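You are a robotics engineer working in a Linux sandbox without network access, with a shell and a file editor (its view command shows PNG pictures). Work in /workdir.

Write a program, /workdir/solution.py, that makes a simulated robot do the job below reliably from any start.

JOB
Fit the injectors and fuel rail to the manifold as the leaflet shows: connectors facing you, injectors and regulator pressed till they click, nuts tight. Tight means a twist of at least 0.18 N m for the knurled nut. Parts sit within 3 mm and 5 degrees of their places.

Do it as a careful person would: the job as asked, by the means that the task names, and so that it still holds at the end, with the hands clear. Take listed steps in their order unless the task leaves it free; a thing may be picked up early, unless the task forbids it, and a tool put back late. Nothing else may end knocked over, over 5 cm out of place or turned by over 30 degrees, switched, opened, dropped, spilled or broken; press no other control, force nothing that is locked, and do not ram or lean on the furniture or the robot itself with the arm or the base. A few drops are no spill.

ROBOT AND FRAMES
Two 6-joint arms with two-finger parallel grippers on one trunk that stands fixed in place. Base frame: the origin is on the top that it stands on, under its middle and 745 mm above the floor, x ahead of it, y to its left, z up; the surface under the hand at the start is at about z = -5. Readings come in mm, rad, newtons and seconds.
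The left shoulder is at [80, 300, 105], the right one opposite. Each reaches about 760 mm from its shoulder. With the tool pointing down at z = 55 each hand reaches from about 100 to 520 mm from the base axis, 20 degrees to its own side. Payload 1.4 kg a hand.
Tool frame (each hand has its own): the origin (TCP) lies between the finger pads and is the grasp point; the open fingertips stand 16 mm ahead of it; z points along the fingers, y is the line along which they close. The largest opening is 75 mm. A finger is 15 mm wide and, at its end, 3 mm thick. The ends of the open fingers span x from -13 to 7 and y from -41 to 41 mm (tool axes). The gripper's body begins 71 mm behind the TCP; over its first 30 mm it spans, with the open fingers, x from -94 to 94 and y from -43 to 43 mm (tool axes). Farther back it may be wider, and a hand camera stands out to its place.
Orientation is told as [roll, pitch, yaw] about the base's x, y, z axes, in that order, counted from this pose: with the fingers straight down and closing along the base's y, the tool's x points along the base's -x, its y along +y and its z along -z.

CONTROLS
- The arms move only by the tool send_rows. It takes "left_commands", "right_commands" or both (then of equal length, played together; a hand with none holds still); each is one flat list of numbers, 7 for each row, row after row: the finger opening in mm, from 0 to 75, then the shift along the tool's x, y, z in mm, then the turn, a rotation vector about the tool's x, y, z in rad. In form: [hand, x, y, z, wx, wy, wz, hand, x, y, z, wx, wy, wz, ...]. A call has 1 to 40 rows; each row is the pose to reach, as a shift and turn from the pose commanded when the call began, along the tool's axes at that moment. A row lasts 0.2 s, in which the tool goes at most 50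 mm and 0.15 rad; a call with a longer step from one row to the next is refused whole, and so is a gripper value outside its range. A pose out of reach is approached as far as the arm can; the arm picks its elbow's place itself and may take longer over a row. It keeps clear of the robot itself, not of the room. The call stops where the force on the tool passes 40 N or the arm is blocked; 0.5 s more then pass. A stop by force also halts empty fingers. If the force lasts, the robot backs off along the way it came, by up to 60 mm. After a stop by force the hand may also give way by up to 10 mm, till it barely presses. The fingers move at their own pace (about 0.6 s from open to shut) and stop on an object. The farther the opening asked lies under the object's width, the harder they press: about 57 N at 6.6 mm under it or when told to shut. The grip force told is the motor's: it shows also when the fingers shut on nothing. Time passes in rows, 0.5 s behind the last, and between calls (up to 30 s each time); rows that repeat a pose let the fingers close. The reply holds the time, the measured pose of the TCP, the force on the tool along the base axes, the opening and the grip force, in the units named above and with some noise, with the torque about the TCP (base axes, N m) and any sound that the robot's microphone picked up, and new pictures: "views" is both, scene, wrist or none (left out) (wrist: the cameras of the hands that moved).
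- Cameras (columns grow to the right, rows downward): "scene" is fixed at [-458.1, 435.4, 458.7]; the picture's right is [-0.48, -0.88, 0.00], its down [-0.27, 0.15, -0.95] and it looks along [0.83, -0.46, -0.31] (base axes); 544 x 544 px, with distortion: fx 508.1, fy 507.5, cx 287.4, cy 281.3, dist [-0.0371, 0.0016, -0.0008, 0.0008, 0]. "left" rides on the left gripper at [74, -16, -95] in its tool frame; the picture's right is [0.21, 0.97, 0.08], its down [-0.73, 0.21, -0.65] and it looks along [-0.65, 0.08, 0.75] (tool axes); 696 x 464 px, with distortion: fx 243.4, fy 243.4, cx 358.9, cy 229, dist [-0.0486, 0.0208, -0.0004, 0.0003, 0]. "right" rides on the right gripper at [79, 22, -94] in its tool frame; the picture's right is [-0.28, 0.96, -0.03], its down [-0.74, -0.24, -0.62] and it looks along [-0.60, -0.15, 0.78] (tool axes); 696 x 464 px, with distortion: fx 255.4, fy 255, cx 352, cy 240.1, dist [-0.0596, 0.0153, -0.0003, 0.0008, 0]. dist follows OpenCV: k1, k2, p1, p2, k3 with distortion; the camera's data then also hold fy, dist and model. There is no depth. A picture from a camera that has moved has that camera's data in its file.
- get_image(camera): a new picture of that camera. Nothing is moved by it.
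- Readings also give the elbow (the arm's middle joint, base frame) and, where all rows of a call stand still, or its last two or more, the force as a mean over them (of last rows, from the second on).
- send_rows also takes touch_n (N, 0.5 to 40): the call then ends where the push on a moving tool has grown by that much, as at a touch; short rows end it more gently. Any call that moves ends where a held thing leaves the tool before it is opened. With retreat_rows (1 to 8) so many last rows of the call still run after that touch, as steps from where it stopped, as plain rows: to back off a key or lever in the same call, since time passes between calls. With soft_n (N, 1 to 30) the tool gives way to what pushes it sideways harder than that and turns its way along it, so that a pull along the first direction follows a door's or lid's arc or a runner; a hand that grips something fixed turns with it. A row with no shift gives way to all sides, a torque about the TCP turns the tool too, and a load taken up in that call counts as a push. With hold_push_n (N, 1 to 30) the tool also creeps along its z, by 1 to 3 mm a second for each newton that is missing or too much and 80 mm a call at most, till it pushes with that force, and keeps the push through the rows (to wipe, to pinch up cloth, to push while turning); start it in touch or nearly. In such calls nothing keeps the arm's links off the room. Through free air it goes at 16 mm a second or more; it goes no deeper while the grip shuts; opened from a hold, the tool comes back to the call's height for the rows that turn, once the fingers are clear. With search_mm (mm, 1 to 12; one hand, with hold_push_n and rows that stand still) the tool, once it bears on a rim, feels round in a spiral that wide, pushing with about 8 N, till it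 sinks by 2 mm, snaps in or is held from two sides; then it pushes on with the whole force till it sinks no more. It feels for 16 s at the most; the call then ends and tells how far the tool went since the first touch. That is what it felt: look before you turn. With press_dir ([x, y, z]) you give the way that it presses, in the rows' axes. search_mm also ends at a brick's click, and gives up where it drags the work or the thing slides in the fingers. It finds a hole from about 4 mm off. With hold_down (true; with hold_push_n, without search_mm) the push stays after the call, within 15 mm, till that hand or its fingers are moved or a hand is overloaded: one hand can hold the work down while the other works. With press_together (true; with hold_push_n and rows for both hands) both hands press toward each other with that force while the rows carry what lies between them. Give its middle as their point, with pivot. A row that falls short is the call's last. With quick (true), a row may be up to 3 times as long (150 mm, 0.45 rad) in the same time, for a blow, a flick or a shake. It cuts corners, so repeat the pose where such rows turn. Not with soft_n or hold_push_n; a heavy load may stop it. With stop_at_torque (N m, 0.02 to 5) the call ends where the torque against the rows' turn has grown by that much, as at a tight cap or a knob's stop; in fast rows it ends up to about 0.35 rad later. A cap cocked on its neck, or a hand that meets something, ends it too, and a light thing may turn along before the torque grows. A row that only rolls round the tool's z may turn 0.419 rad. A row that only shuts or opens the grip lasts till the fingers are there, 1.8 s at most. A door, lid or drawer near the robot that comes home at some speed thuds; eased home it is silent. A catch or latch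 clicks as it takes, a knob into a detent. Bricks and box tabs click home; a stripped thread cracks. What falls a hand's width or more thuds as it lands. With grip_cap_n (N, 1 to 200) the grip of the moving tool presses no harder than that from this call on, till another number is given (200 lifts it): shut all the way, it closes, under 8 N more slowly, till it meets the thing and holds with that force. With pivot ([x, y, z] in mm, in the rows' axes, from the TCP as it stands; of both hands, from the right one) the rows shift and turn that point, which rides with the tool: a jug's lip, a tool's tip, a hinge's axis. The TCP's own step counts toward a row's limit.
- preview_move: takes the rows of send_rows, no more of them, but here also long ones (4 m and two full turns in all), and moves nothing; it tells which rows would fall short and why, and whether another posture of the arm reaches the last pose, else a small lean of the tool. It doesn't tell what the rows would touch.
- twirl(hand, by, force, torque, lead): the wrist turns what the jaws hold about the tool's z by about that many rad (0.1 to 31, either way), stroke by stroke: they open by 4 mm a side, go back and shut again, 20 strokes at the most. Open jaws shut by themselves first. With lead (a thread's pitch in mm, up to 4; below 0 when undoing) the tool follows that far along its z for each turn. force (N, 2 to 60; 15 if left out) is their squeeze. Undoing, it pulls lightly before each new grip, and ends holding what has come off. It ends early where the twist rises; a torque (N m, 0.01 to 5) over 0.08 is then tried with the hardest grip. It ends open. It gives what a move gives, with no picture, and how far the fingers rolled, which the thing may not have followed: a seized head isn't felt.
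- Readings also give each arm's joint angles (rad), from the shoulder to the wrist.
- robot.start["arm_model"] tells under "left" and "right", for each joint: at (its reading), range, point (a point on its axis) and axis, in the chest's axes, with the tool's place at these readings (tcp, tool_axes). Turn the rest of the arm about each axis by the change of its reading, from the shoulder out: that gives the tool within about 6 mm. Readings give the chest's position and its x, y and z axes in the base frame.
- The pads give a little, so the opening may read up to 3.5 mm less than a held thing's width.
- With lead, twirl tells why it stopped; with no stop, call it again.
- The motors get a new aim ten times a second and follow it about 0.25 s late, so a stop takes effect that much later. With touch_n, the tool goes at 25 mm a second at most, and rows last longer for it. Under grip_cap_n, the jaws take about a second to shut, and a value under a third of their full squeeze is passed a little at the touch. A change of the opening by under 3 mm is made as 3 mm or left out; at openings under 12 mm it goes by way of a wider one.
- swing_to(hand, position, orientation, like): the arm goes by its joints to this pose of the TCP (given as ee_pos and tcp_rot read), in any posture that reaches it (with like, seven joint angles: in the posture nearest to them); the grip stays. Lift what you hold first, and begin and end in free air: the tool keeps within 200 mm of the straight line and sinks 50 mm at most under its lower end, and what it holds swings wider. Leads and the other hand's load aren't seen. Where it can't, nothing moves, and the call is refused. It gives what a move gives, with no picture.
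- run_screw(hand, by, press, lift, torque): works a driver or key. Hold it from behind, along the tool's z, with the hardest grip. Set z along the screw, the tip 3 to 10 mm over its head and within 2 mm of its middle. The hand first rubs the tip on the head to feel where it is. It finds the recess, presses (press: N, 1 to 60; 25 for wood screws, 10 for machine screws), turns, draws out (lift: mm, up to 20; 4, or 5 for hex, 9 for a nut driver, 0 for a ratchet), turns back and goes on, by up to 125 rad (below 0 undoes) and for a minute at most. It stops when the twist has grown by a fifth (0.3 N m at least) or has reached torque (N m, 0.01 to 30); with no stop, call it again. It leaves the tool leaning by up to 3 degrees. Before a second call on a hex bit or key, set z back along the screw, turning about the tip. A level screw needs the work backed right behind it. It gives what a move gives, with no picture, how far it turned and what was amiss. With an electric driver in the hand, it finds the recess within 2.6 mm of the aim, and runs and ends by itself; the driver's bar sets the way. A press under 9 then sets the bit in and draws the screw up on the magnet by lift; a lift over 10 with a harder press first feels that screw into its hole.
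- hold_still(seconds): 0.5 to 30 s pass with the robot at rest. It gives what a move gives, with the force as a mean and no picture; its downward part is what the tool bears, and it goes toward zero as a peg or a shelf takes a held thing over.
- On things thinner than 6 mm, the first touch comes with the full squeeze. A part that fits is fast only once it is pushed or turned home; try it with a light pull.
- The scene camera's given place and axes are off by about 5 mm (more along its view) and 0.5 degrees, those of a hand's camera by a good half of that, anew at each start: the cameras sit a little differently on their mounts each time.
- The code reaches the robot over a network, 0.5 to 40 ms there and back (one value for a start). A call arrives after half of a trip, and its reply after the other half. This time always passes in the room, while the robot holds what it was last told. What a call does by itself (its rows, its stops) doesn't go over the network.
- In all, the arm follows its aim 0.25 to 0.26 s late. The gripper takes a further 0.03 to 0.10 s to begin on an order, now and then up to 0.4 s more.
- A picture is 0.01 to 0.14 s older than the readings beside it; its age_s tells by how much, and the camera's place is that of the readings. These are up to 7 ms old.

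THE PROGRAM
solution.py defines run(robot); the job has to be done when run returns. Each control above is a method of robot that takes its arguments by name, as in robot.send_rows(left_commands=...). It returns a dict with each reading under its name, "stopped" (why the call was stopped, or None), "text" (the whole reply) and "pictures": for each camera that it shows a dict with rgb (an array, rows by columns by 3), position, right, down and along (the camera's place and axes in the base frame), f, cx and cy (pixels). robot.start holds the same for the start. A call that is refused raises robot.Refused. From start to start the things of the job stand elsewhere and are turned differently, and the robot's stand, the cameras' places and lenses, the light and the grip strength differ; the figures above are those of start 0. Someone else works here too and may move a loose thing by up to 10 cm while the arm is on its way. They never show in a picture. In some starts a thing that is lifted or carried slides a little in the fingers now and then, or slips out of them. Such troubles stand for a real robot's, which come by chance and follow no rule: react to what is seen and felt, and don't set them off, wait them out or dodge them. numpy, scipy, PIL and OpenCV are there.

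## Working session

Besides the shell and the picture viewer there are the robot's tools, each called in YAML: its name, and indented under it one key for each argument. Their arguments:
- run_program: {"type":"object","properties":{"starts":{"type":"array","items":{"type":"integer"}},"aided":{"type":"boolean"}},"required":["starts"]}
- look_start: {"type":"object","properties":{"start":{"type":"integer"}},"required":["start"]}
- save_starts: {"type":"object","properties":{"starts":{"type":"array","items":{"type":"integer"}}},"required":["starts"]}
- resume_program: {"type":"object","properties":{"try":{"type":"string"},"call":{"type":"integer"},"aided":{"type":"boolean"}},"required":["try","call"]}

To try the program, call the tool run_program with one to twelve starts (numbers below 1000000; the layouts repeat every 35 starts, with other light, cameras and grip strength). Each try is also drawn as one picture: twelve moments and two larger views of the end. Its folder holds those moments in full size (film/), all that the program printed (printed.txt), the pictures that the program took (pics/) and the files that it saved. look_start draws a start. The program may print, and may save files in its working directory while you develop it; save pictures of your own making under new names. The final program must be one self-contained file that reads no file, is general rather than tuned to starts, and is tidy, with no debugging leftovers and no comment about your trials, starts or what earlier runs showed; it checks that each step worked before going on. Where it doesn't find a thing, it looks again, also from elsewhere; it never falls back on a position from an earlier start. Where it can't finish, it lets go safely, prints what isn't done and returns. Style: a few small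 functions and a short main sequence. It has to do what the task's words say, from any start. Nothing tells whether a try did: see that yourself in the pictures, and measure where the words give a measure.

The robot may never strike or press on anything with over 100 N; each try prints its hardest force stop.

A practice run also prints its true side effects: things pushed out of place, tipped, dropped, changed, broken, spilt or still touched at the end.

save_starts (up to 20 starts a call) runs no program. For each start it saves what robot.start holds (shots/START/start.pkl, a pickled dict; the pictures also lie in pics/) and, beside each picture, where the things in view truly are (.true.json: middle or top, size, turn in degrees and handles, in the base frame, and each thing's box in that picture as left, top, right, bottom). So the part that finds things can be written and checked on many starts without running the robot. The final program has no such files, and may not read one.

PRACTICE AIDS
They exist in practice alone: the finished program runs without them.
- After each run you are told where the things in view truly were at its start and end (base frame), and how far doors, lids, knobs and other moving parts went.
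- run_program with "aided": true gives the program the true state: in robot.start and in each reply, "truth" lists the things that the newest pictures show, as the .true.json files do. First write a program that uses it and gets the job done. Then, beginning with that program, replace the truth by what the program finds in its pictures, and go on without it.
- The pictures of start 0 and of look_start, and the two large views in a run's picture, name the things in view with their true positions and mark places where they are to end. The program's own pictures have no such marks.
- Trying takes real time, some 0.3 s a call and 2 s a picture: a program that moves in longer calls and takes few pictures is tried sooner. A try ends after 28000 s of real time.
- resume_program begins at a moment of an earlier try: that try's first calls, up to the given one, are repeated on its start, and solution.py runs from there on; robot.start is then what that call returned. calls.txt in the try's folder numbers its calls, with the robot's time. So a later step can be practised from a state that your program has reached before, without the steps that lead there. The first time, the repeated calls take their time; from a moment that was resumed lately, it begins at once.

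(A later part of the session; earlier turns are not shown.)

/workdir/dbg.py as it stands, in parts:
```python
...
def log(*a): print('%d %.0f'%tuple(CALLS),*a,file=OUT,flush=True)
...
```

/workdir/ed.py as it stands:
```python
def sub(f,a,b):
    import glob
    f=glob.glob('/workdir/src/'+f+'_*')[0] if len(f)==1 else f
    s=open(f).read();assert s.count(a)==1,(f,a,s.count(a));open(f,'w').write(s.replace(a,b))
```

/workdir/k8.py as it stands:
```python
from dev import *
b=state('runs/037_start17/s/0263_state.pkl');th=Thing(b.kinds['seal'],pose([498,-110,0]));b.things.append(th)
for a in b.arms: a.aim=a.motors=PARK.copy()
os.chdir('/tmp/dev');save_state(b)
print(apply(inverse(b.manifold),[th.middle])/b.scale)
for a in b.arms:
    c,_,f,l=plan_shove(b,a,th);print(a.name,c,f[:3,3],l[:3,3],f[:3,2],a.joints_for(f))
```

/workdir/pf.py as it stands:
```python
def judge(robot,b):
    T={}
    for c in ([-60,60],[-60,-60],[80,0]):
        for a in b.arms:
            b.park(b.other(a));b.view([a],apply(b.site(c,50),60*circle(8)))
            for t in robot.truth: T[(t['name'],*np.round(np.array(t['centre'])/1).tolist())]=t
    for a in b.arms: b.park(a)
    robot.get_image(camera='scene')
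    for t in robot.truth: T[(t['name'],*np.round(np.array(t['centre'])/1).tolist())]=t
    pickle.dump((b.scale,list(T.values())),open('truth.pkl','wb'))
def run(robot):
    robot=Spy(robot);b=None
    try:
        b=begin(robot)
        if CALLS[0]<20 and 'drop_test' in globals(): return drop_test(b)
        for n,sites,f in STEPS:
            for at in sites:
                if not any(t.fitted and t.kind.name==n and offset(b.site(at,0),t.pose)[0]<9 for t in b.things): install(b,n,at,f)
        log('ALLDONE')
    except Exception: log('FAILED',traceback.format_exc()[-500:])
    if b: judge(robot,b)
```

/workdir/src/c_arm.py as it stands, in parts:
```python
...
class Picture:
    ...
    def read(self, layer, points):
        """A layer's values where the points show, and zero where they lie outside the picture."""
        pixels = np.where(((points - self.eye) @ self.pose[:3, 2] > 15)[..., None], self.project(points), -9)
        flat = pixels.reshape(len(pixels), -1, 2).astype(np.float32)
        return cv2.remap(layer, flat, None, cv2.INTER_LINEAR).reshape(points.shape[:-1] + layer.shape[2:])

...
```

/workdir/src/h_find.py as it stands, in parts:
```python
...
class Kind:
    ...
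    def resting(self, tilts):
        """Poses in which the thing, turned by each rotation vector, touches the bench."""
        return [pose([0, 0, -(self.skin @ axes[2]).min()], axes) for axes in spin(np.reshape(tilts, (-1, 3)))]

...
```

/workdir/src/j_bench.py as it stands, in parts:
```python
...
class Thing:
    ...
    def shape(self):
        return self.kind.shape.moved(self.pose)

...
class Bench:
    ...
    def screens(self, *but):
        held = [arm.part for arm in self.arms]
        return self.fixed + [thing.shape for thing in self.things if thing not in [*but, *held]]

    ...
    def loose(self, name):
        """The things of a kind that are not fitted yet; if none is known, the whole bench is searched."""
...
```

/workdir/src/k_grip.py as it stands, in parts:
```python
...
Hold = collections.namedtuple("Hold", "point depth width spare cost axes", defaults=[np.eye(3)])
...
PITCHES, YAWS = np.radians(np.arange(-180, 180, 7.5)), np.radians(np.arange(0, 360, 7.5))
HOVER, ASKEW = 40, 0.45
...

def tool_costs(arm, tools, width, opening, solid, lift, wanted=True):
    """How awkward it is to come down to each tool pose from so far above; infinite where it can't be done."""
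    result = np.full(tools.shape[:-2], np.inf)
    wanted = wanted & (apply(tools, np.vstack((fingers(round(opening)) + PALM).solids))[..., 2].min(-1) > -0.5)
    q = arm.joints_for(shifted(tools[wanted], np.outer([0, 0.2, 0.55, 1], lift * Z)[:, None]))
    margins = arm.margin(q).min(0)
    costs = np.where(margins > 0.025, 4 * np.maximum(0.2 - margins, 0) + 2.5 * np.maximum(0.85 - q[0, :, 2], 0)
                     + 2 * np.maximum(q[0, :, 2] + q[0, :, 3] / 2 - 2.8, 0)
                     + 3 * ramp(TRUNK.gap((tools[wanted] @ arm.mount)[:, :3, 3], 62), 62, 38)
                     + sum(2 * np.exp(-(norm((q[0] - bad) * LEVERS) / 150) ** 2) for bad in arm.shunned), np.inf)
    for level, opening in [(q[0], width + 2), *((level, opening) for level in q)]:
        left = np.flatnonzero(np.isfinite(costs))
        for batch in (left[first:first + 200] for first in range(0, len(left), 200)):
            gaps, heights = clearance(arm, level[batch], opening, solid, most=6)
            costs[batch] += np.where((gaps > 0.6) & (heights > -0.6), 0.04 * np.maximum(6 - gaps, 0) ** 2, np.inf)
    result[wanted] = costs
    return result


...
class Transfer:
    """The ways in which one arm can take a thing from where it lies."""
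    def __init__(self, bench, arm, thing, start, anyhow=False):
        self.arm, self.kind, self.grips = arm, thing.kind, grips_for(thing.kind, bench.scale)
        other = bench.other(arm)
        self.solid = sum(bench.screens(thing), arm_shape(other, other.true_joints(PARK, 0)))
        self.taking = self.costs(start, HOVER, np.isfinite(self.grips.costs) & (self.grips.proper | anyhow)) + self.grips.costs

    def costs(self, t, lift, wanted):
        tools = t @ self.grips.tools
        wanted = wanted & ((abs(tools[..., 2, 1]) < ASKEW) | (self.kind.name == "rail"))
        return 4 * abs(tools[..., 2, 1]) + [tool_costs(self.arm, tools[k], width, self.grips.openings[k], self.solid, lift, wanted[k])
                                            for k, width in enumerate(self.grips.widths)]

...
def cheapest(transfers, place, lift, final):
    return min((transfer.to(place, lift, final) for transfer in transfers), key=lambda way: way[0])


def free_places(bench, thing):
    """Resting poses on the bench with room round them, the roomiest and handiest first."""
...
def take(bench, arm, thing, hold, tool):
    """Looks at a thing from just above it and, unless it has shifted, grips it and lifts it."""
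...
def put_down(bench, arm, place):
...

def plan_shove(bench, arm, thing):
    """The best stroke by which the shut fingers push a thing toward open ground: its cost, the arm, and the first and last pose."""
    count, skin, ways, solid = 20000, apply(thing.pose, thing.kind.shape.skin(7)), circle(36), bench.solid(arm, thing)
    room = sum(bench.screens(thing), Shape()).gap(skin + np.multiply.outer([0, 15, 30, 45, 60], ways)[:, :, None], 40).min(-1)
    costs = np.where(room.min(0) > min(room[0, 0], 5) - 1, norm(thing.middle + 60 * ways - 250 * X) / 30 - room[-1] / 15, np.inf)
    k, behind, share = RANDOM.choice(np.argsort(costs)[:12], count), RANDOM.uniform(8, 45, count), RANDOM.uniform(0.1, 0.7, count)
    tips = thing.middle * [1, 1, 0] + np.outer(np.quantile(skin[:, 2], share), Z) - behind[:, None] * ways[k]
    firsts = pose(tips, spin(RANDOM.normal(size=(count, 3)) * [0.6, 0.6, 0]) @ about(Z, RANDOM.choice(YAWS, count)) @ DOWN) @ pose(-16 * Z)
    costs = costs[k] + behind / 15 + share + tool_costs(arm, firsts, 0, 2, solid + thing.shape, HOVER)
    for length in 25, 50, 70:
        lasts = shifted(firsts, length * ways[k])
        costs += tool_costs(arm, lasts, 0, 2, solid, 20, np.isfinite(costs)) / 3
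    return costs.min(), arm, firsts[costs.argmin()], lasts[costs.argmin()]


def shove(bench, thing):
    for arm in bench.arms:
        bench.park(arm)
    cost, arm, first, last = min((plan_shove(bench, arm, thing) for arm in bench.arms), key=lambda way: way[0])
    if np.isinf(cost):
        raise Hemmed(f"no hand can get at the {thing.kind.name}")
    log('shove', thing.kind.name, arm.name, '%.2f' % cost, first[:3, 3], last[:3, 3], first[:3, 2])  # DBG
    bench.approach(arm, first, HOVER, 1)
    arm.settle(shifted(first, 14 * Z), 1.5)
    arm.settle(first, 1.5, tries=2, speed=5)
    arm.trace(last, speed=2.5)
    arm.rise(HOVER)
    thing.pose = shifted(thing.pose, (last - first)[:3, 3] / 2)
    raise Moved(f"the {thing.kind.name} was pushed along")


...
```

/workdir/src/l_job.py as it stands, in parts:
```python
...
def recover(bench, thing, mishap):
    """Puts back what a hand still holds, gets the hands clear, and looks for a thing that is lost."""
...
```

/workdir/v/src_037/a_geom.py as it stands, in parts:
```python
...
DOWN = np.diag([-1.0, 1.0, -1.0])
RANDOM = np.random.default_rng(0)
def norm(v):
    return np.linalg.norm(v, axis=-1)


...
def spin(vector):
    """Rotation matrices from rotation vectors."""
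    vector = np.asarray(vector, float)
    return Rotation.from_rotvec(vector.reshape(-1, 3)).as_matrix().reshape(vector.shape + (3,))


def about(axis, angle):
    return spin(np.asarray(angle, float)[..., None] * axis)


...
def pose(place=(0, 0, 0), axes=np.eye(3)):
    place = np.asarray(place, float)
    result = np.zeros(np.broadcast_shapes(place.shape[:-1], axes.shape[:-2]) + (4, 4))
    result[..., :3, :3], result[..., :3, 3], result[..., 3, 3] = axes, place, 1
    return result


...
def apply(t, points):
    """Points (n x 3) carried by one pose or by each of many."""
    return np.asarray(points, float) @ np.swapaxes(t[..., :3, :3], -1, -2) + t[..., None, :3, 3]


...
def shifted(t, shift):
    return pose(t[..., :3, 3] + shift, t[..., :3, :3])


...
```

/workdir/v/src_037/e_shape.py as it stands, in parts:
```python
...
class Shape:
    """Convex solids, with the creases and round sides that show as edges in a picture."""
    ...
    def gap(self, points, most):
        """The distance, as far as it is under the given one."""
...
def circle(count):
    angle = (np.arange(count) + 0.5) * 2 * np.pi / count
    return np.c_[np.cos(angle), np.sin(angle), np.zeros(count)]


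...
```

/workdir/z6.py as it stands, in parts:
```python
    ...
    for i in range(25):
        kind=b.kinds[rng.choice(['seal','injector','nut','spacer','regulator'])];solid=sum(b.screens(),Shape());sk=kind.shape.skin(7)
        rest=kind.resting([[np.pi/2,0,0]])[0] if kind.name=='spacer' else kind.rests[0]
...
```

```bash
cd /workdir; cat > e.py <<'E'
from ed import sub
sub('k','''            costs[batch] += np.where((gaps > 0.6) & (heights > -0.6), 0.04 * np.maximum(6 - gaps, 0) ** 2, np.inf)''',
'''            costs[batch] += np.where((gaps > least) & (heights > -0.6), 0.04 * np.maximum(6 - gaps, 0) ** 2 + 3 * (gaps < 0.6), np.inf)''')
sub('k','solid, lift, wanted=True):','solid, lift, wanted=True, least=0.6):')
sub('k','''        self.taking = self.costs(start, HOVER, np.isfinite(self.grips.costs) & (self.grips.proper | anyhow)) + self.grips.costs

    def costs(self, t, lift, wanted):''','''        wanted = np.isfinite(self.grips.costs) & (self.grips.proper | anyhow)
        self.taking = self.costs(start, HOVER, wanted, -2 if anyhow else 0.6) + self.grips.costs

    def costs(self, t, lift, wanted, least=0.6):''')
sub('k','self.solid, lift, wanted[k])','self.solid, lift, wanted[k], least)')
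s=open('src/k_grip.py').read();a=s.index('def plan_shove');b=s.index('def shove')
open('src/k_grip.py','w').write(s[:a]+'''def plan_shove(bench, arm, thing):
    """The best stroke by which the shut fingers push a thing toward open ground: its cost, the arm, and the first and last pose."""
    count, skin, ways, solid = 50000, apply(thing.pose, thing.kind.shape.skin(3)), circle(36), bench.solid(arm, thing)
    room = sum(bench.screens(thing), Shape()).gap(skin + np.multiply.outer([0, 15, 30, 45], ways)[:, :, None], 40).min(-1)
    costs = np.where(room.min(0) > min(room[0, 0], 2) - 2, norm(thing.middle + 45 * ways - 250 * X) / 30 - room[-1] / 15, np.inf)
    k, behind, share = RANDOM.integers(36, size=count), RANDOM.uniform(8, 55, (count, 1)), RANDOM.uniform(0.1, 0.6, count)
    tips = thing.middle * [1, 1, 0] + np.outer(skin[:, 2].min() + share * np.ptp(skin[:, 2]), Z) - behind * ways[k]
    firsts = pose(tips, spin(RANDOM.normal(size=(count, 3)) * [0.5, 0.5, 0]) @ about(Z, RANDOM.choice(YAWS, count)) @ DOWN) @ pose(-16 * Z)
    costs = costs[k] + behind[:, 0] / 15 + share + tool_costs(arm, firsts, 0, 2, solid + thing.shape, HOVER, np.isfinite(costs[k]))
    for part in 0.35, 0.7, 1:
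        lasts = shifted(firsts, part * (behind + 30) * ways[k])
        costs += tool_costs(arm, lasts, 0, 2, solid, 20, np.isfinite(costs)) / 3
    return costs.min(), arm, firsts[costs.argmin()], lasts[costs.argmin()]


'''+s[b:])
E
PYTHONPATH=. python3 e.py; python3 k8.py; sed -i 's/sk=kind.shape.skin(7)/sk=kind.shape.skin(3)/' z6.py
(python3 z6.py 0 037_start{17,3} > /tmp/a.txt 2>&1 & python3 z6.py 1 037_start{20,21} > /tmp/b.txt 2>&1; wait); cat /tmp/a.txt /tmp/b.txt | cut -c1-150; cat pd.py
```

```text
263 0 == state  cpu 1 real 0
[[129.8   49.05 -38.29]]
left inf [489.67 -94.48  13.04] [ 524.67 -144.45   13.04] [-0.58  0.64 -0.51] [0.74  nan  nan  nan 1.64 0.25]
right 11.23699792951597 [ 492.33 -133.35   20.1 ] [504.78 -86.9   20.1 ] [ 0.08  0.39 -0.92] [ 0.33  0.69  1.35  0.92  1.22 -1.2 ]
plan seal [ 498.22 -109.69    4.56] relay 7.63 right hold 2 pitch -15 [169.51  -0.02   0.  ]
037_start17 regulator [419. 454.  20.] wall shove 17.7 [-65.  -6.]
037_start17 regulator [308. 475.  20.] wall shove 17.7 [-62.  -5.]
037_start17 spacer [121. 332.   9.] trunk shove 15.8 [  7. -78.]
037_start3 regulator [389. 234.  19.] stand shove 9.6 [-34. -48.]
037_start3 regulator [373. 183.  19.] stand shove 10.5 [-34.  49.]
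50 0.9
037_start20 nut [111. 370.  10.] trunk shove inf [ 35. -50.]
037_start21 regulator [396. 291.  18.] stand shove 12.4 [ -6. -68.]
50 0.96
def drop_test(b):
    R=np.random.default_rng(int(b.scale*1e4))
    for n,at,flip in [('rail',(0,0),0),('nut',STUDS[0],1),('rail',(0,0),-.7),('spacer',STUDS[0],0),('nut',STUDS[1],1),('rail',(0,0),0),('seal',PORTS[1],1),('spacer',STUDS[1],0),('nut',STUDS[0],0),('regulator',SOCKET,0),('nut',STUDS[0],1)]:
        s=SEATS[n];site=b.site(at,s.end);lift=(s.rim-s.end)*b.scale+18;dropped=False;log('TEST',n,flip)
        for _ in range(8):
            th=b.loose(n)[-1]
            try:
                if not dropped:
                    d,arm,hold,tool,goal=plan(b,th,site,lift);take(b,arm,th,hold,tool);arm.rise(R.uniform(5,50))
                    if flip:
                        for k in range(40):
                            w=flip*arm.held[:3,1] if n=='rail' else 1.2*unit(R.normal(size=3)*[1,1,0])
                            q=arm.joints_for(nudge(arm.tool,[0,0,10,*w]))
                            if arm.margin(q)>.03 and min(clearance(arm,q[None],arm.width,b.solid(arm)))>15: b.travel(arm,q);break
                    arm.play([arm.aim+(R.normal(size=6)*[.02,0,0,0,.1,.1] if n!='rail' else 0)*(arm.margin(arm.joints)>-1)],arm.width+25);dropped=True;arm.play([arm.aim]*2);log('DROP',n,arm.held[:3,3]);arm.play([arm.aim],0)
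                else:
                    arm,goal=bring(b,th,site,lift);watch(b,arm);sight(b,arm);log('ARRIVED',n,offset(site,arm.held),true(th,arm))
                    old=th.pose;th.pose=goal;T=Transfer(b,arm,th,goal);G=T.grips
                    for p in free_places(b,th):
                        t=p@inverse(arm.grip)
                        if abs(t[2,1])<.4 and tool_costs(arm,t[None],arm.width,arm.width+13,T.solid,HOVER)[0]<1: th.pose=p;put_down(b,arm,p);break
                    break
            except Mishap as m: recover(b,th,m)
```

```bash
cd /workdir; for r in runs/03[3-7]*; do grep -B2 'MISHAP the fingers missed' $r/out.txt | grep -E 'grip ' | sed "s#^#${r:5} #" | cut -c1-130; done; A=1707 N=8 ./lg 037_start11 'plan|refit|grip'; A=180 N=4 ./lg 037_start22 'plan|refit|grip'; A=930 N=4 ./lg 037_start15 'plan|refit|grip'; ls runs/037_start11/s | grep refit.jpg | awk '$1>"1707"' | head -3;  ls runs/037_start22/s | grep refit.jpg | awk '$1>"0170"' | head -3
```

```text
033_start0 1727 2548   grip regulator width 39.5 of 32.9 43.0 off [-0.11 -1.35 -1.1 ]
033_start1 81 134   grip seal width 0.0 of 20.9 11.0 off [ 0.36 -0.23 -0.24]
037_start11 1721 2434   grip regulator width 39.3 of 32.6 49.9 off [0.01 1.89 0.56]
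037_start11 1761 2485   grip regulator width 39.3 of 32.6 50.1 off [-1.45 -1.22 -0.4 ]
037_start15 940 1885   grip seal width 0.0 of 19.4 0.2 off [ 0.25 -0.07  0.14]
037_start17 966 1702   grip seal width 0.0 of 19.6 33.0 off [-1.72 -1.2  -1.68]
037_start22 194 349   grip seal width 0.0 of 20.4 29.2 off [0.31 0.03 0.15]
1707 2408 refit nut 0.56 1.02 [1.13 1.06 1.83 -1.11 -0.85 -0.04]
1707 2408 plan regulator [457.17 -338.54 19.98] direct 1.02 right hold 0 pitch 53 [404.83 -143.7 146.79]
1713 2426 refit regulator 0.48 1.46 [-0.9 -0.54 1.74 -1.03 -0.8 -0.44]
1721 2434 grip regulator width 39.3 of 32.6 49.9 off [0.01 1.89 0.56]
1752 2470 plan regulator [457.91 -337.39 18.54] direct 1.53 right hold 0 pitch 53 [404.83 -143.7 146.79]
1756 2480 refit regulator 0.47 1.42 [0.49 -0.55 2.13 -0.17 -0.15 -0.25]
1761 2485 grip regulator width 39.3 of 32.6 50.1 off [-1.45 -1.22 -0.4 ]
1792 2522 plan regulator [458. -336.08 17.01] direct 2.25 right hold 1 pitch 60 [404.83 -143.7 146.79]
183 329 refit seal 0.71 1.03 [0.2 -0.62 -2.37 -0.28 1.28 -0.08]
183 329 plan seal [160.34 317.73 5.1 ] direct 2.22 left hold 0 pitch 7 [303.68 -126.47 42.66]
189 342 refit seal 0.77 1.29 [0.09 -0.23 -0.36 0.42 -0.42 -0.13]
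194 349 grip seal width 0 of 20.4 29.2 off [0.31 0.03 0.15]
930 1842 plan seal [375.23 -34.62 53.94] direct 0.81 right hold 0 pitch 0 [390.24 -253.2 40.88]
934 1878 refit seal 0.38 0.51 [-1.92 -1.22 -2.3 -0.51 0.56 -1.59]
940 1885 grip seal width 0 of 19.4 0.2 off [0.25 -0.07 0.14]
1169 2288 plan seal [565.57 258.63 4.88] relay 0.40 left hold 0 pitch -15 [159.41 -29.08 0. ]
1707_refit.jpg
1713_refit.jpg
1756_refit.jpg
0183_refit.jpg
0189_refit.jpg
0226_refit.jpg
```

```bash
cd /workdir; cat > e.py <<'E'
from ed import sub
sub('k','"regulator": [Hold(37.5 * Z, 9, 31.4, 12, 0), Hold(41 * Z, 10, 31.4, 12, 0.3),','"regulator": [Hold(40 * Z, 9, 31.4, 12, 0), Hold(42 * Z, 10, 31.4, 12, 0.3),')
sub('h','''            found, tried = found + [t] * int(worth > least), tried + 1
''','''            tried += 1
            if worth > least and twins.gap(apply(t, [kind.middle])[0], 7) > 6:
                found.append(t)
''')
E
PYTHONPATH=. python3 e.py; cat > ps.py <<'E'
def drop_test(b):
    for n in ['seal','nut','injector','regulator','spacer','seal']:
        th=b.loose(n)[-1];log('TEST',n,th.middle)
        try: shove(b,th)
        except Mishap as m: recover(b,th,m)
    for k in range(2):
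        th=b.loose('seal')[0];log('TEST edge')
        try:
            T=[Transfer(b,a,th,th.pose,True) for a in b.arms]
            P=[pose(p[:3,3]*[1,1,0],p[:3,:3])@th.kind.resting([[0,.75,0]])[0] for p in free_places(b,th)[:12]]
            c,arm,hold,tool,goal=min((cheapest(T,p,HOVER,False) for p in P),key=lambda w:w[0]);take(b,arm,th,hold,tool);put_down(b,arm,goal)
        except Mishap as m: recover(b,th,m)
E
sed "s/if CALLS\[0\]<20 and 'drop_test' in globals(): return drop_test(b)/if CALLS[0]<20: drop_test(b)/" pf.py | cat ps.py - > pg.py; cat build.py; ls st
```

```text
# build.py [probe.py [state.pkl]] -> solution.py ; no args: final (DBG lines stripped)
import os,sys,glob,base64,zlib
s=''.join(open(f).read() for f in sorted(glob.glob('/workdir/src/*.py')))
if len(sys.argv)==1: s=''.join(l for l in s.splitlines(True) if not l.rstrip().endswith('# DBG'))
else:
    s+=open('/workdir/dbg.py').read()
    s+='STATE=%s\n'%('pickle.loads(zlib.decompress(base64.b64decode(%r)))'%base64.b64encode(zlib.compress(open(sys.argv[2],'rb').read())) if len(sys.argv)>2 else None)
    s+='STATES=[%s]\n'%','.join('pickle.loads(zlib.decompress(base64.b64decode(%r)))'%base64.b64encode(zlib.compress(open(f,'rb').read())) for f in glob.glob('/workdir/st/*.pkl')*(len(sys.argv)==2 and 'FRESH' not in os.environ))
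    s+=open(sys.argv[1]).read()
open('/workdir/solution.py','w').write(s);compile(s,'solution.py','exec');print(len(s.splitlines()),'lines')
5.pkl
6.pkl
8.pkl
```

```bash
cd /workdir; cat ps.py pf.py > pg.py; python3 build.py pg.py; df -h /workdir | tail -1
```

```text
2013 lines
/dev/vda        252G  8.2G   74G  11% /
```

run_program:
  starts: [5,1,2,10,14,15,16,17,23,24]
  aided: true

```text
start 5: the program ran to its end; ended at 560 s after 315 calls; force stops 0; side effects: none; picture: runs/038_start5/film.png
truly, at the start (base frame, mm): injector seal middle [166.0, 204.0, -2.0], turned -6.0 degrees; injector seal middle [346.0, -172.0, -2.0], turned 82.0 degrees; injector seal middle [420.0, 438.0, -2.0], turned -68.0 degrees; injector seal middle [106.0, -96.0, -2.0], turned -58.0 degrees; fuel rail middle [268.0, 82.0, 18.0], turned -104.0 degrees; rail spacer middle [443.0, -244.0, 28.0], turned 147.0 degrees; rail spacer middle [359.0, -122.0, 28.0], turned 102.0 degrees; orange injector middle [385.0, 349.0, 3.0], turned 164.0 degrees; orange injector middle [563.0, 368.0, 3.0], turned 114.0 degrees; orange injector middle [305.0, 359.0, 3.0], turned -111.0 degrees; knurled nut middle [388.0, 407.0, 1.0], turned -66.0 degrees; knurled nut middle [547.0, 508.0, 1.0], turned 38.0 degrees; pressure regulator middle [157.0, 58.0, 13.0], turned 38.0 degrees; injector stand middle [481.0, 368.0, 8.0], turned -110.0 degrees; regulator stand middle [244.0, -199.0, 3.0], turned -119.0 degrees; leaflet middle [650.0, 45.0, 133.0], turned -96.0 degrees
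truly, at the end (base frame, mm): injector seal middle [166.0, 204.0, -2.0], turned -6.0 degrees; injector seal middle [281.0, -121.0, -2.0], turned 67.0 degrees; injector seal middle [362.0, -191.0, -2.0], turned -51.0 degrees; injector seal middle [196.0, 118.0, -2.0], turned -32.0 degrees; fuel rail middle [268.0, 82.0, 18.0], turned -104.0 degrees; rail spacer middle [443.0, -244.0, 28.0], turned 147.0 degrees; rail spacer middle [316.0, -111.0, 28.0], turned 99.0 degrees; orange injector middle [214.0, 252.0, 3.0], turned -107.0 degrees; orange injector middle [354.0, 323.0, 3.0], turned -165.0 degrees; orange injector middle [563.0, 368.0, 3.0], turned 114.0 degrees; orange injector middle [301.0, 359.0, 3.0], turned -115.0 degrees; knurled nut middle [339.0, 402.0, 1.0], turned -67.0 degrees; knurled nut middle [547.0, 508.0, 1.0], turned 38.0 degrees; pressure regulator middle [151.0, 8.0, 13.0], turned -18.0 degrees; regulator stand middle [244.0, -199.0, 3.0], turned -119.0 degrees; injector stand middle [481.0, 368.0, 8.0], turned -110.0 degrees

start 1: the program ran to its end; ended at 2501 s after 1825 calls; force stops 0; side effects: none; picture: runs/038_start1/film.png
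truly, at the start (base frame, mm): injector seal middle [407.0, 311.0, 1.0], turned -155.0 degrees; injector seal middle [186.0, 238.0, 1.0], turned 130.0 degrees; injector seal middle [111.0, -56.0, 1.0], turned -12.0 degrees; injector seal middle [251.0, 224.0, 1.0], turned 132.0 degrees; fuel rail middle [248.0, -72.0, 20.0], turned -80.0 degrees; rail spacer middle [495.0, -430.0, 30.0], turned -70.0 degrees; rail spacer middle [517.0, -23.0, 30.0], turned 126.0 degrees; orange injector middle [144.0, 318.0, 5.0], turned 10.0 degrees; orange injector middle [107.0, 166.0, 5.0], turned 137.0 degrees; orange injector middle [223.0, 158.0, 5.0], turned 106.0 degrees; orange injector middle [311.0, -59.0, 9.0], turned 177.0 degrees; knurled nut middle [462.0, -227.0, 3.0], turned 24.0 degrees; pressure regulator middle [304.0, -335.0, 16.0], turned 32.0 degrees; injector stand middle [372.0, 261.0, 10.0], turned -43.0 degrees; regulator stand middle [384.0, -275.0, 6.0], turned -67.0 degrees; leaflet middle [632.0, 56.0, 127.0], turned -81.0 degrees
truly, at the end (base frame, mm): injector seal middle [391.0, -147.0, 45.0], turned -78.0 degrees; injector seal middle [375.0, -70.0, 45.0], turned -55.0 degrees; injector seal middle [359.0, 8.0, 45.0], turned -131.0 degrees; injector seal middle [343.0, 85.0, 45.0], turned 153.0 degrees; fuel rail middle [381.0, -33.0, 131.0], turned -79.0 degrees; rail spacer middle [409.0, -104.0, 78.0], turned -10.0 degrees; rail spacer middle [378.0, 51.0, 78.0], turned 153.0 degrees; orange injector middle [383.0, -149.0, 75.0], turned -79.0 degrees; orange injector middle [368.0, -72.0, 75.0], turned -78.0 degrees; orange injector middle [352.0, 6.0, 75.0], turned -78.0 degrees; orange injector middle [336.0, 83.0, 75.0], turned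 -79.0 degrees; knurled nut middle [378.0, 52.0, 125.0], turned 103.0 degrees; knurled nut middle [410.0, -103.0, 125.0], turned -109.0 degrees; pressure regulator middle [398.0, -187.0, 173.0], turned 155.0 degrees; regulator stand middle [384.0, -275.0, 6.0], turned -67.0 degrees; injector stand middle [372.0, 261.0, 10.0], turned -43.0 degrees

start 2: the program ran to its end; ended at 2719 s after 1885 calls; force stops 0; side effects: none; picture: runs/038_start2/film.png
truly, at the start (base frame, mm): injector seal middle [456.0, -427.0, 3.0], turned -168.0 degrees; injector seal middle [281.0, 96.0, 3.0], turned 157.0 degrees; injector seal middle [326.0, -190.0, 3.0], turned -46.0 degrees; injector seal middle [260.0, 132.0, 3.0], turned -85.0 degrees; fuel rail middle [190.0, -264.0, 22.0], turned 94.0 degrees; rail spacer middle [297.0, -261.0, 32.0], turned 141.0 degrees; rail spacer middle [450.0, -489.0, 32.0], turned 147.0 degrees; orange injector middle [382.0, -10.0, 14.0], turned 98.0 degrees; orange injector middle [181.0, -7.0, 7.0], turned 63.0 degrees; orange injector middle [444.0, 99.0, 7.0], turned 171.0 degrees; orange injector middle [465.0, 1.0, 18.0], turned -71.0 degrees; knurled nut middle [437.0, 244.0, 5.0], turned 33.0 degrees; knurled nut middle [196.0, 209.0, 5.0], turned -49.0 degrees; pressure regulator middle [192.0, -506.0, 17.0], turned -53.0 degrees; injector stand middle [369.0, 148.0, 12.0], turned -84.0 degrees; leaflet middle [456.0, 559.0, 127.0], turned -174.0 degrees
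truly, at the end (base frame, mm): injector seal middle [393.0, -226.0, 46.0], turned -68.0 degrees; injector seal middle [384.0, -148.0, 46.0], turned 153.0 degrees; injector seal middle [375.0, -69.0, 46.0], turned 97.0 degrees; injector seal middle [401.0, -304.0, 46.0], turned -12.0 degrees; fuel rail middle [402.0, -189.0, 132.0], turned -84.0 degrees; rail spacer middle [405.0, -105.0, 79.0], turned 176.0 degrees; rail spacer middle [423.0, -262.0, 79.0], turned -134.0 degrees; orange injector middle [394.0, -305.0, 77.0], turned -83.0 degrees; orange injector middle [376.0, -148.0, 76.0], turned -85.0 degrees; orange injector middle [367.0, -70.0, 76.0], turned -85.0 degrees; orange injector middle [385.0, -227.0, 76.0], turned -84.0 degrees; knurled nut middle [406.0, -105.0, 127.0], turned 53.0 degrees; knurled nut middle [424.0, -262.0, 127.0], turned 177.0 degrees; pressure regulator middle [404.0, -345.0, 174.0], turned 132.0 degrees; regulator stand middle [338.0, -490.0, 8.0], turned -58.0 degrees; injector stand middle [369.0, 148.0, 12.0], turned -84.0 degrees

start 10: the program ran to its end; ended at 2490 s after 1775 calls; force stops 0; side effects: none; picture: runs/038_start10/film.png
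truly, at the start (base frame, mm): injector seal middle [203.0, -3.0, 2.0], turned 121.0 degrees; injector seal middle [348.0, 354.0, 2.0], turned -108.0 degrees; injector seal middle [429.0, 369.0, 2.0], turned 62.0 degrees; injector seal middle [608.0, -307.0, 2.0], turned 89.0 degrees; fuel rail middle [290.0, -40.0, 21.0], turned -78.0 degrees; rail spacer middle [435.0, -422.0, 32.0], turned 150.0 degrees; rail spacer middle [382.0, -275.0, 32.0], turned 144.0 degrees; orange injector middle [133.0, 57.0, 6.0], turned 32.0 degrees; orange injector middle [351.0, -5.0, 15.0], turned 12.0 degrees; orange injector middle [452.0, 231.0, 6.0], turned -46.0 degrees; orange injector middle [146.0, 224.0, 6.0], turned 129.0 degrees; knurled nut middle [218.0, -188.0, 4.0], turned -131.0 degrees; knurled nut middle [271.0, 197.0, 4.0], turned 59.0 degrees; pressure regulator middle [581.0, -246.0, 17.0], turned -7.0 degrees; regulator stand middle [393.0, -357.0, 7.0], turned -126.0 degrees; injector stand middle [338.0, 237.0, 11.0], turned -67.0 degrees
truly, at the end (base frame, mm): injector seal middle [384.0, 52.0, 47.0], turned -173.0 degrees; injector seal middle [420.0, -107.0, 47.0], turned -114.0 degrees; injector seal middle [439.0, -186.0, 47.0], turned -77.0 degrees; injector seal middle [402.0, -27.0, 47.0], turned -2.0 degrees; fuel rail middle [426.0, -68.0, 135.0], turned -77.0 degrees; rail spacer middle [456.0, -140.0, 81.0], turned -161.0 degrees; orange injector middle [413.0, -108.0, 78.0], turned -78.0 degrees; orange injector middle [376.0, 51.0, 78.0], turned -76.0 degrees; orange injector middle [394.0, -29.0, 78.0], turned -76.0 degrees; orange injector middle [431.0, -188.0, 78.0], turned -76.0 degrees; knurled nut middle [457.0, -140.0, 130.0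], turned 102.0 degrees; knurled nut middle [420.0, 19.0, 130.0], turned 128.0 degrees; pressure regulator middle [447.0, -227.0, 179.0], turned -64.0 degrees; injector stand middle [338.0, 237.0, 11.0], turned -67.0 degrees; regulator stand middle [393.0, -357.0, 7.0], turned -126.0 degrees

start 14: the program ran to its end; ended at 3658 s after 2538 calls; force stops 0; side effects: none; picture: runs/038_start14/film.png
truly, at the start (base frame, mm): injector seal middle [534.0, 82.0, 3.0], turned -78.0 degrees; injector seal middle [284.0, -310.0, 3.0], turned -37.0 degrees; injector seal middle [210.0, 27.0, 3.0], turned -80.0 degrees; injector seal middle [331.0, -352.0, 3.0], turned -177.0 degrees; fuel rail middle [285.0, -112.0, 21.0], turned -103.0 degrees; rail spacer middle [125.0, -251.0, 30.0], turned -22.0 degrees; rail spacer middle [447.0, -484.0, 30.0], turned 24.0 degrees; orange injector middle [482.0, 90.0, 7.0], turned -79.0 degrees; orange injector middle [484.0, 54.0, 12.0], turned 89.0 degrees; orange injector middle [627.0, 129.0, 7.0], turned -165.0 degrees; orange injector middle [220.0, 114.0, 7.0], turned -62.0 degrees; knurled nut middle [309.0, 274.0, 5.0], turned 102.0 degrees; knurled nut middle [388.0, 380.0, 5.0], turned -40.0 degrees; pressure regulator middle [132.0, -145.0, 17.0], turned -105.0 degrees; injector stand middle [482.0, 230.0, 12.0], turned -59.0 degrees; regulator stand middle [206.0, -361.0, 27.0], turned -114.0 degrees
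truly, at the end (base frame, mm): injector seal middle [369.0, -135.0, 44.0], turned 72.0 degrees; injector seal middle [356.0, -207.0, 44.0], turned 158.0 degrees; fuel rail middle [388.0, -105.0, 123.0], turned -101.0 degrees; rail spacer middle [387.0, -175.0, 74.0], turned -179.0 degrees; rail spacer middle [415.0, -32.0, 74.0], turned 36.0 degrees; orange injector middle [377.0, -62.0, 72.0], turned -101.0 degrees; orange injector middle [391.0, 10.0, 72.0], turned -101.0 degrees; orange injector middle [349.0, -205.0, 72.0], turned -101.0 degrees; orange injector middle [363.0, -134.0, 72.0], turned -102.0 degrees; knurled nut middle [416.0, -32.0, 118.0], turned 138.0 degrees; knurled nut middle [387.0, -176.0, 118.0], turned -137.0 degrees; pressure regulator middle [347.0, -243.0, 162.0], turned -44.0 degrees; regulator stand middle [206.0, -361.0, 27.0], turned -114.0 degrees; injector stand middle [482.0, 230.0, 12.0], turned -59.0 degrees; leaflet middle [620.0, -181.0, 135.0], turned -100.0 degrees

start 15: the program ran to its end; ended at 1121 s after 660 calls; force stops 0; side effects: none; picture: runs/038_start15/film.png
truly, at the start (base frame, mm): injector seal middle [568.0, 258.0, -5.0], turned 83.0 degrees; injector seal middle [326.0, 220.0, -5.0], turned -97.0 degrees; injector seal middle [378.0, -444.0, -5.0], turned -51.0 degrees; fuel rail middle [246.0, -43.0, 13.0], turned -81.0 degrees; rail spacer middle [435.0, -404.0, 23.0], turned 129.0 degrees; rail spacer middle [218.0, -431.0, 23.0], turned -129.0 degrees; orange injector middle [426.0, -86.0, 36.0], turned -63.0 degrees; orange injector middle [548.0, 270.0, 5.0], turned 147.0 degrees; orange injector middle [275.0, 341.0, 0.0], turned 94.0 degrees; orange injector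 middle [308.0, -17.0, 0.0], turned 171.0 degrees; knurled nut middle [435.0, 310.0, -2.0], turned 112.0 degrees; knurled nut middle [196.0, -236.0, -2.0], turned -70.0 degrees; pressure regulator middle [308.0, -482.0, 9.0], turned 80.0 degrees; regulator stand middle [304.0, -398.0, 0.0], turned -95.0 degrees; injector stand middle [415.0, 120.0, 4.0], turned -92.0 degrees; leaflet middle [498.0, 597.0, 133.0], turned -177.0 degrees
truly, at the end (base frame, mm): injector seal middle [381.0, -32.0, 36.0], turned -131.0 degrees; injector seal middle [384.0, -105.0, 36.0], turned -178.0 degrees; injector seal middle [388.0, -180.0, 36.0], turned 94.0 degrees; fuel rail middle [246.0, -43.0, 13.0], turned -81.0 degrees; rail spacer middle [435.0, -404.0, 23.0], turned 129.0 degrees; rail spacer middle [218.0, -431.0, 23.0], turned -129.0 degrees; orange injector middle [426.0, -86.0, 36.0], turned -63.0 degrees; orange injector middle [548.0, 269.0, 5.0], turned 145.0 degrees; orange injector middle [275.0, 341.0, 0.0], turned 94.0 degrees; orange injector middle [308.0, -17.0, 0.0], turned 171.0 degrees; knurled nut middle [435.0, 310.0, -2.0], turned 112.0 degrees; knurled nut middle [196.0, -236.0, -2.0], turned -70.0 degrees; pressure regulator middle [308.0, -482.0, 9.0], turned 80.0 degrees; regulator stand middle [304.0, -398.0, 0.0], turned -95.0 degrees; injector stand middle [415.0, 120.0, 4.0], turned -92.0 degrees; leaflet middle [498.0, 597.0, 133.0], turned -177.0 degrees

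start 16: the program ran to its end; ended at 4969 s after 3468 calls; force stops 1, the hardest at 42 N; side effects: none; picture: runs/038_start16/film.png
truly, at the start (base frame, mm): injector seal middle [501.0, 57.0, 3.0], turned 136.0 degrees; injector seal middle [471.0, 23.0, 3.0], turned -128.0 degrees; injector seal middle [269.0, 121.0, 3.0], turned 171.0 degrees; fuel rail middle [326.0, -158.0, 23.0], turned -78.0 degrees; rail spacer middle [533.0, -488.0, 33.0], turned -97.0 degrees; rail spacer middle [584.0, -510.0, 33.0], turned -67.0 degrees; orange injector middle [459.0, 51.0, 8.0], turned -128.0 degrees; orange injector middle [115.0, 46.0, 8.0], turned -151.0 degrees; orange injector middle [149.0, -80.0, 8.0], turned -142.0 degrees; orange injector middle [205.0, -207.0, 8.0], turned -102.0 degrees; knurled nut middle [373.0, -432.0, 6.0], turned 113.0 degrees; knurled nut middle [486.0, -548.0, 6.0], turned 128.0 degrees; pressure regulator middle [519.0, -403.0, 19.0], turned -5.0 degrees; injector stand middle [470.0, 127.0, 20.0], turned -9.0 degrees; leaflet middle [444.0, 579.0, 130.0], turned -163.0 degrees; regulator stand middle [464.0, -413.0, 9.0], turned -96.0 degrees
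truly, at the end (base frame, mm): injector seal middle [410.0, -146.0, 48.0], turned -105.0 degrees; injector seal middle [394.0, -66.0, 48.0], turned -165.0 degrees; injector seal middle [441.0, -306.0, 48.0], turned 108.0 degrees; injector seal middle [426.0, -226.0, 49.0], turned 17.0 degrees; fuel rail middle [223.0, 89.0, 23.0], turned -6.0 degrees; rail spacer middle [429.0, -101.0, 83.0], turned -56.0 degrees; rail spacer middle [462.0, -260.0, 83.0], turned -35.0 degrees; orange injector middle [387.0, -67.0, 80.0], turned -78.0 degrees; orange injector middle [418.0, -227.0, 80.0], turned -80.0 degrees; orange injector middle [402.0, -147.0, 80.0], turned -79.0 degrees; orange injector middle [434.0, -307.0, 80.0], turned -79.0 degrees; knurled nut middle [373.0, -432.0, 6.0], turned 113.0 degrees; knurled nut middle [486.0, -548.0, 6.0], turned 128.0 degrees; pressure regulator middle [519.0, -403.0, 19.0], turned -5.0 degrees; regulator stand middle [464.0, -413.0, 9.0], turned -96.0 degrees; leaflet middle [443.0, 581.0, 130.0], turned -163.0 degrees

start 17: the program ran to its end; ended at 2671 s after 1669 calls; force stops 2, the hardest at 40 N; side effects: none; picture: runs/038_start17/film.png
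truly, at the start (base frame, mm): injector seal middle [618.0, 219.0, 2.0], turned 141.0 degrees; injector seal middle [359.0, 122.0, 2.0], turned 149.0 degrees; injector seal middle [279.0, 265.0, 2.0], turned 103.0 degrees; injector seal middle [500.0, -109.0, 2.0], turned 77.0 degrees; fuel rail middle [132.0, -177.0, 20.0], turned 173.0 degrees; rail spacer middle [272.0, -386.0, 29.0], turned 16.0 degrees; rail spacer middle [363.0, -367.0, 29.0], turned 174.0 degrees; orange injector middle [385.0, 207.0, 6.0], turned -41.0 degrees; orange injector middle [549.0, 297.0, 6.0], turned -133.0 degrees; orange injector middle [273.0, 35.0, 6.0], turned 37.0 degrees; knurled nut middle [316.0, -438.0, 4.0], turned 15.0 degrees; pressure regulator middle [265.0, -101.0, 16.0], turned -73.0 degrees; injector stand middle [483.0, 176.0, 11.0], turned -139.0 degrees; leaflet middle [638.0, -150.0, 127.0], turned -97.0 degrees; leaflet middle [620.0, 575.0, 127.0], turned 166.0 degrees
truly, at the end (base frame, mm): injector seal middle [361.0, -170.0, 43.0], turned -114.0 degrees; injector seal middle [387.0, -22.0, 43.0], turned 2.0 degrees; injector seal middle [374.0, -96.0, 43.0], turned -56.0 degrees; injector seal middle [347.0, -243.0, 43.0], turned 88.0 degrees; fuel rail middle [61.0, -115.0, 21.0], turned 171.0 degrees; rail spacer middle [378.0, -211.0, 75.0], turned 118.0 degrees; rail spacer middle [406.0, -65.0, 75.0], turned -84.0 degrees; orange injector middle [353.0, -169.0, 72.0], turned -102.0 degrees; orange injector middle [366.0, -95.0, 72.0], turned -101.0 degrees; orange injector middle [339.0, -242.0, 72.0], turned -99.0 degrees; orange injector middle [380.0, -21.0, 72.0], turned -102.0 degrees; knurled nut middle [115.0, -458.0, 4.0], turned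 86.0 degrees; knurled nut middle [316.0, -438.0, 4.0], turned 15.0 degrees; pressure regulator middle [297.0, 0.0, 16.0], turned -166.0 degrees; regulator stand middle [175.0, -335.0, 7.0], turned -144.0 degrees; injector stand middle [483.0, 176.0, 11.0], turned -139.0 degrees

start 23: the program ran to its end; ended at 2500 s after 1836 calls; force stops 0; side effects: none; picture: runs/038_start23/film.png
truly, at the start (base frame, mm): injector seal middle [201.0, 376.0, 3.0], turned 81.0 degrees; injector seal middle [333.0, 60.0, 3.0], turned 61.0 degrees; injector seal middle [301.0, 332.0, 3.0], turned 172.0 degrees; injector seal middle [136.0, -141.0, 3.0], turned 28.0 degrees; fuel rail middle [222.0, 75.0, 22.0], turned -97.0 degrees; rail spacer middle [330.0, -11.0, 32.0], turned 141.0 degrees; rail spacer middle [388.0, -182.0, 32.0], turned 112.0 degrees; orange injector middle [602.0, 270.0, 8.0], turned 80.0 degrees; orange injector middle [595.0, 416.0, 8.0], turned -174.0 degrees; orange injector middle [348.0, 333.0, 8.0], turned -138.0 degrees; orange injector middle [344.0, 240.0, 8.0], turned -105.0 degrees; knurled nut middle [497.0, 244.0, 6.0], turned -139.0 degrees; pressure regulator middle [377.0, -313.0, 18.0], turned 52.0 degrees; injector stand middle [436.0, 323.0, 12.0], turned -94.0 degrees; regulator stand middle [266.0, -282.0, 8.0], turned 55.0 degrees; leaflet middle [663.0, -46.0, 124.0], turned -87.0 degrees
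truly, at the end (base frame, mm): injector seal middle [389.0, -82.0, 46.0], turned -74.0 degrees; injector seal middle [404.0, 151.0, 46.0], turned 124.0 degrees; injector seal middle [399.0, 73.0, 46.0], turned 18.0 degrees; injector seal middle [394.0, -4.0, 46.0], turned 130.0 degrees; fuel rail middle [410.0, 30.0, 131.0], turned -94.0 degrees; rail spacer middle [428.0, 110.0, 79.0], turned 113.0 degrees; rail spacer middle [418.0, -45.0, 79.0], turned 35.0 degrees; orange injector middle [387.0, -4.0, 76.0], turned -94.0 degrees; orange injector middle [382.0, -82.0, 76.0], turned -94.0 degrees; orange injector middle [392.0, 74.0, 76.0], turned -94.0 degrees; orange injector middle [396.0, 152.0, 76.0], turned -93.0 degrees; knurled nut middle [428.0, 111.0, 126.0], turned -26.0 degrees; knurled nut middle [418.0, -45.0, 126.0], turned -116.0 degrees; pressure regulator middle [385.0, -122.0, 173.0], turned 168.0 degrees; regulator stand middle [266.0, -282.0, 8.0], turned 55.0 degrees; injector stand middle [436.0, 323.0, 12.0], turned -94.0 degrees

start 24: the program ran to its end; ended at 2520 s after 1787 calls; force stops 0; side effects: none; picture: runs/038_start24/film.png
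truly, at the start (base frame, mm): injector seal middle [234.0, 200.0, -4.0], turned -177.0 degrees; injector seal middle [551.0, -320.0, -4.0], turned -44.0 degrees; injector seal middle [556.0, 237.0, -4.0], turned 36.0 degrees; injector seal middle [454.0, -309.0, -4.0], turned 30.0 degrees; fuel rail middle [272.0, 3.0, 14.0], turned -111.0 degrees; rail spacer middle [430.0, -224.0, 24.0], turned 81.0 degrees; rail spacer middle [422.0, -162.0, 24.0], turned -4.0 degrees; orange injector middle [458.0, 256.0, 1.0], turned 137.0 degrees; orange injector middle [173.0, 247.0, 1.0], turned 159.0 degrees; orange injector middle [521.0, 400.0, 1.0], turned 135.0 degrees; orange injector middle [124.0, 105.0, 1.0], turned 145.0 degrees; knurled nut middle [131.0, 47.0, -1.0], turned -114.0 degrees; knurled nut middle [202.0, 66.0, -1.0], turned -35.0 degrees; injector stand middle [413.0, 361.0, 5.0], turned -89.0 degrees; regulator stand middle [272.0, -282.0, 1.0], turned -117.0 degrees; leaflet middle [637.0, -12.0, 117.0], turned -87.0 degrees
truly, at the end (base frame, mm): injector seal middle [388.0, 133.0, 37.0], turned 53.0 degrees; injector seal middle [380.0, -90.0, 37.0], turned 136.0 degrees; injector seal middle [385.0, 58.0, 37.0], turned 140.0 degrees; injector seal middle [383.0, -16.0, 37.0], turned -167.0 degrees; fuel rail middle [397.0, 17.0, 118.0], turned -92.0 degrees; rail spacer middle [408.0, -54.0, 69.0], turned 53.0 degrees; rail spacer middle [412.0, 94.0, 69.0], turned 66.0 degrees; orange injector middle [373.0, -91.0, 66.0], turned -90.0 degrees; orange injector middle [380.0, 133.0, 66.0], turned -90.0 degrees; orange injector middle [376.0, -16.0, 66.0], turned -92.0 degrees; orange injector middle [378.0, 59.0, 66.0], turned -92.0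 degrees; knurled nut middle [407.0, -54.0, 113.0], turned 130.0 degrees; knurled nut middle [412.0, 95.0, 113.0], turned -10.0 degrees; pressure regulator middle [377.0, -128.0, 158.0], turned 157.0 degrees; regulator stand middle [272.0, -282.0, 1.0], turned -117.0 degrees; injector stand middle [413.0, 361.0, 5.0], turned -89.0 degrees
```

```bash
cd /workdir; echo == 15; N=14 W=150 ./lg 038_start15 'MISHAP|Mishap|joint seal \[5'; echo == 16; N=26 W=170 A=900 ./lg 038_start16 'MISHAP|plan|Mishap|feel|sight'
```

```text
== 15
72 93 joint seal [566. 258. 4.] 0.60 0.67
72 93 joint seal [567. 258. 3.] 0.72 0.74
72 93 joint seal [566. 258. 4.] 0.63 0.74
72 93 joint seal [565. 258. 4.] 0.96 1.06
196 308 MISHAP the left arm stopped: stopped in row 7 (left hand): the held thing left the tool
 raise Mishap(f"no {name} was found")
<run_path>.Mishap: no seal was found
== 16
903 1412 MISHAP the right arm stopped: a row fell short [set_in bring take settle trace play check] [([205 -207 8] tilt 90 yaw -102 [-4 20])]
933 1449 plan injector [187.39 -201.6 11. ] direct 2.65 right hold 0 pitch 68 [433.12 -310.38 35.47]
947 1474 MISHAP the right arm stopped: stopped in row 5 (right hand): the held thing left the tool
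982 1519 plan injector [185.2 -201.85 9.69] direct 3.92 right hold 0 pitch -82 [433.12 -310.38 35.47]
989 1537 MISHAP the right arm stopped: a row fell short [set_in bring take settle trace play check] [([204 -207 8] tilt 90 yaw -99 [-4 20])]
995 1543 plan injector [184.34 -201.4 9.19] direct 3.89 right hold 0 pitch 68 [433.12 -310.38 35.47]
1021 1581 sight injector 0.58 1 [-0.75 -0.57 -0.77 -0.2 -0.41 0.8 ]
1027 1586 sight injector 0.56 1 [-0.11 0.69 -1.17 -0.15 -0.01 -0.02]
1027 1586 feel [-0.03 -0.11 3.56] -> [0.11 0.25 -4.95] seen [0.13 -0.26 -4.47] [0 -0.6 0.3] [([435 -303 95] tilt 0 yaw -109 [48 143])]
1071 1654 plan rail [308.57 -172.78 22.71] direct 10.12 left hold 1 pitch -53 [410.64 -189.97 113.46]
1091 1686 MISHAP the fingers missed the rail [set_in bring take] [([326 -158 23] tilt 0 yaw -78 [-2 48])]
1120 1725 plan rail [308.26 -172.6 23.79] relay 0.01 right hold 0 pitch 0 [187.24 62.84 0. ]
1143 1753 plan rail [189.16 50.63 22.6 ] direct 10.22 left hold 1 pitch -53 [410.64 -189.97 113.46]
1168 1787 MISHAP the rail doesnt go in [set_in feel_in] [([426 -169 158] tilt 5 yaw -78 [116 200])]
1181 1803 plan rail [190.12 49.1 22.69] direct 14.20 left hold 1 pitch -53 [410.64 -189.97 113.46]
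1185 1808 plan rail [188.69 43.54 22.25] direct 14.18 left hold 1 pitch -53 [410.64 -189.97 113.46]
1194 1817 MISHAP the left arm stopped: stopped in row 5 (left hand): the force on the tool passed its limit at 42 N 
1222 1847 plan rail [188.29 46.64 23.16] relay 0.08 right hold 0 pitch 0 [211.81 -48.33 0. ]
1248 1880 plan rail [216.25 -59.88 22.6 ] direct 14.19 left hold 1 pitch -53 [410.64 -189.97 113.46]
1254 1893 plan rail [217.11 -65.66 21.65] relay 0.02 right hold 0 pitch 0 [179.34 33.35 0. ]
1260 1906 plan rail [216.86 -59.44 21.33] direct 14.22 left hold 1 pitch -53 [410.64 -189.97 113.46]
1265 1918 plan rail [218.65 -64.27 21.69] relay 0.03 right hold 0 pitch 0 [154.67 -28.68 0. ]
1288 1949 MISHAP the rail cant be brought to its place [set_in bring] [([172 -27 23] tilt 0 yaw -71 [-2 48])]
1291 1952 plan rail [160.46 -39.61 22.6 ] direct 14.12 left hold 1 pitch -53 [410.64 -189.97 113.46]
1314 1982 MISHAP the rail doesnt go in [set_in feel_in] [([428 -180 169] tilt 2 yaw -79 [138 200])]
1327 1998 plan rail [160.56 -44.61 22.06] direct 18.14 left hold 1 pitch -53 [410.64 -189.97 113.46]
```

```bash
cd /workdir; echo == 17; N=40 W=170 ./lg 038_start17 'MISHAP|Mishap|shove|plan rail|plan reg|grip rail'
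```

```text
== 17
76 128 MISHAP the seal is gone [set_in bring take] [([359 122 2] tilt 0 yaw 149 [-3 7])]
168 280 MISHAP the seal is gone [set_in bring take] [([387 -22 43] tilt 0 yaw 2 [38 48])]
322 523 MISHAP the right arm stopped: stopped in row 11 (right hand): the force on the tool passed its limit at 40 N 
346 575 MISHAP the seal is gone [set_in bring take] [([374 -96 43] tilt 0 yaw -56 [38 48])]
375 626 MISHAP the seal is gone [set_aside take] [([374 -96 43] tilt 0 yaw -56 [38 48])]
404 671 MISHAP the seal is gone [set_aside take] [([374 -96 43] tilt 0 yaw -56 [38 48])]
436 718 MISHAP the seal is gone [set_aside take] [([374 -96 43] tilt 0 yaw -56 [38 48])]
468 767 MISHAP the seal is gone [set_aside take] [([500 -109 2] tilt 0 yaw 77 [-3 7])]
500 813 MISHAP the seal is gone [set_aside take] [([374 -96 43] tilt 0 yaw -56 [38 48])]
532 862 MISHAP the seal is gone [set_aside take] [([374 -96 43] tilt 0 yaw -56 [38 48])]
564 909 MISHAP the seal is gone [set_aside take] [([374 -96 43] tilt 0 yaw -56 [38 48])]
596 963 MISHAP the seal is gone [set_aside take] [([374 -96 43] tilt 0 yaw -56 [38 48])]
628 1021 MISHAP the seal is gone [set_aside take] [([500 -109 2] tilt 0 yaw 77 [-3 7])]
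660 1073 MISHAP the seal is gone [set_aside take] [([374 -96 43] tilt 0 yaw -56 [38 48])]
1189 1859 plan rail [123.21 -166.32 20.59] direct 1.61 right hold 0 pitch -15 [364.56 -134.59 103.65]
1201 1882 grip rail width 19.5 of 17.3 58.2 off [0.4 0.11 1.05]
1204 1886 MISHAP the right arm stopped: stopped in row 6 (right hand): the force on the tool passed its limit at 40 N 
 raise Mishap(f"no {name} was found")
<run_path>.Mishap: no rail was found
```

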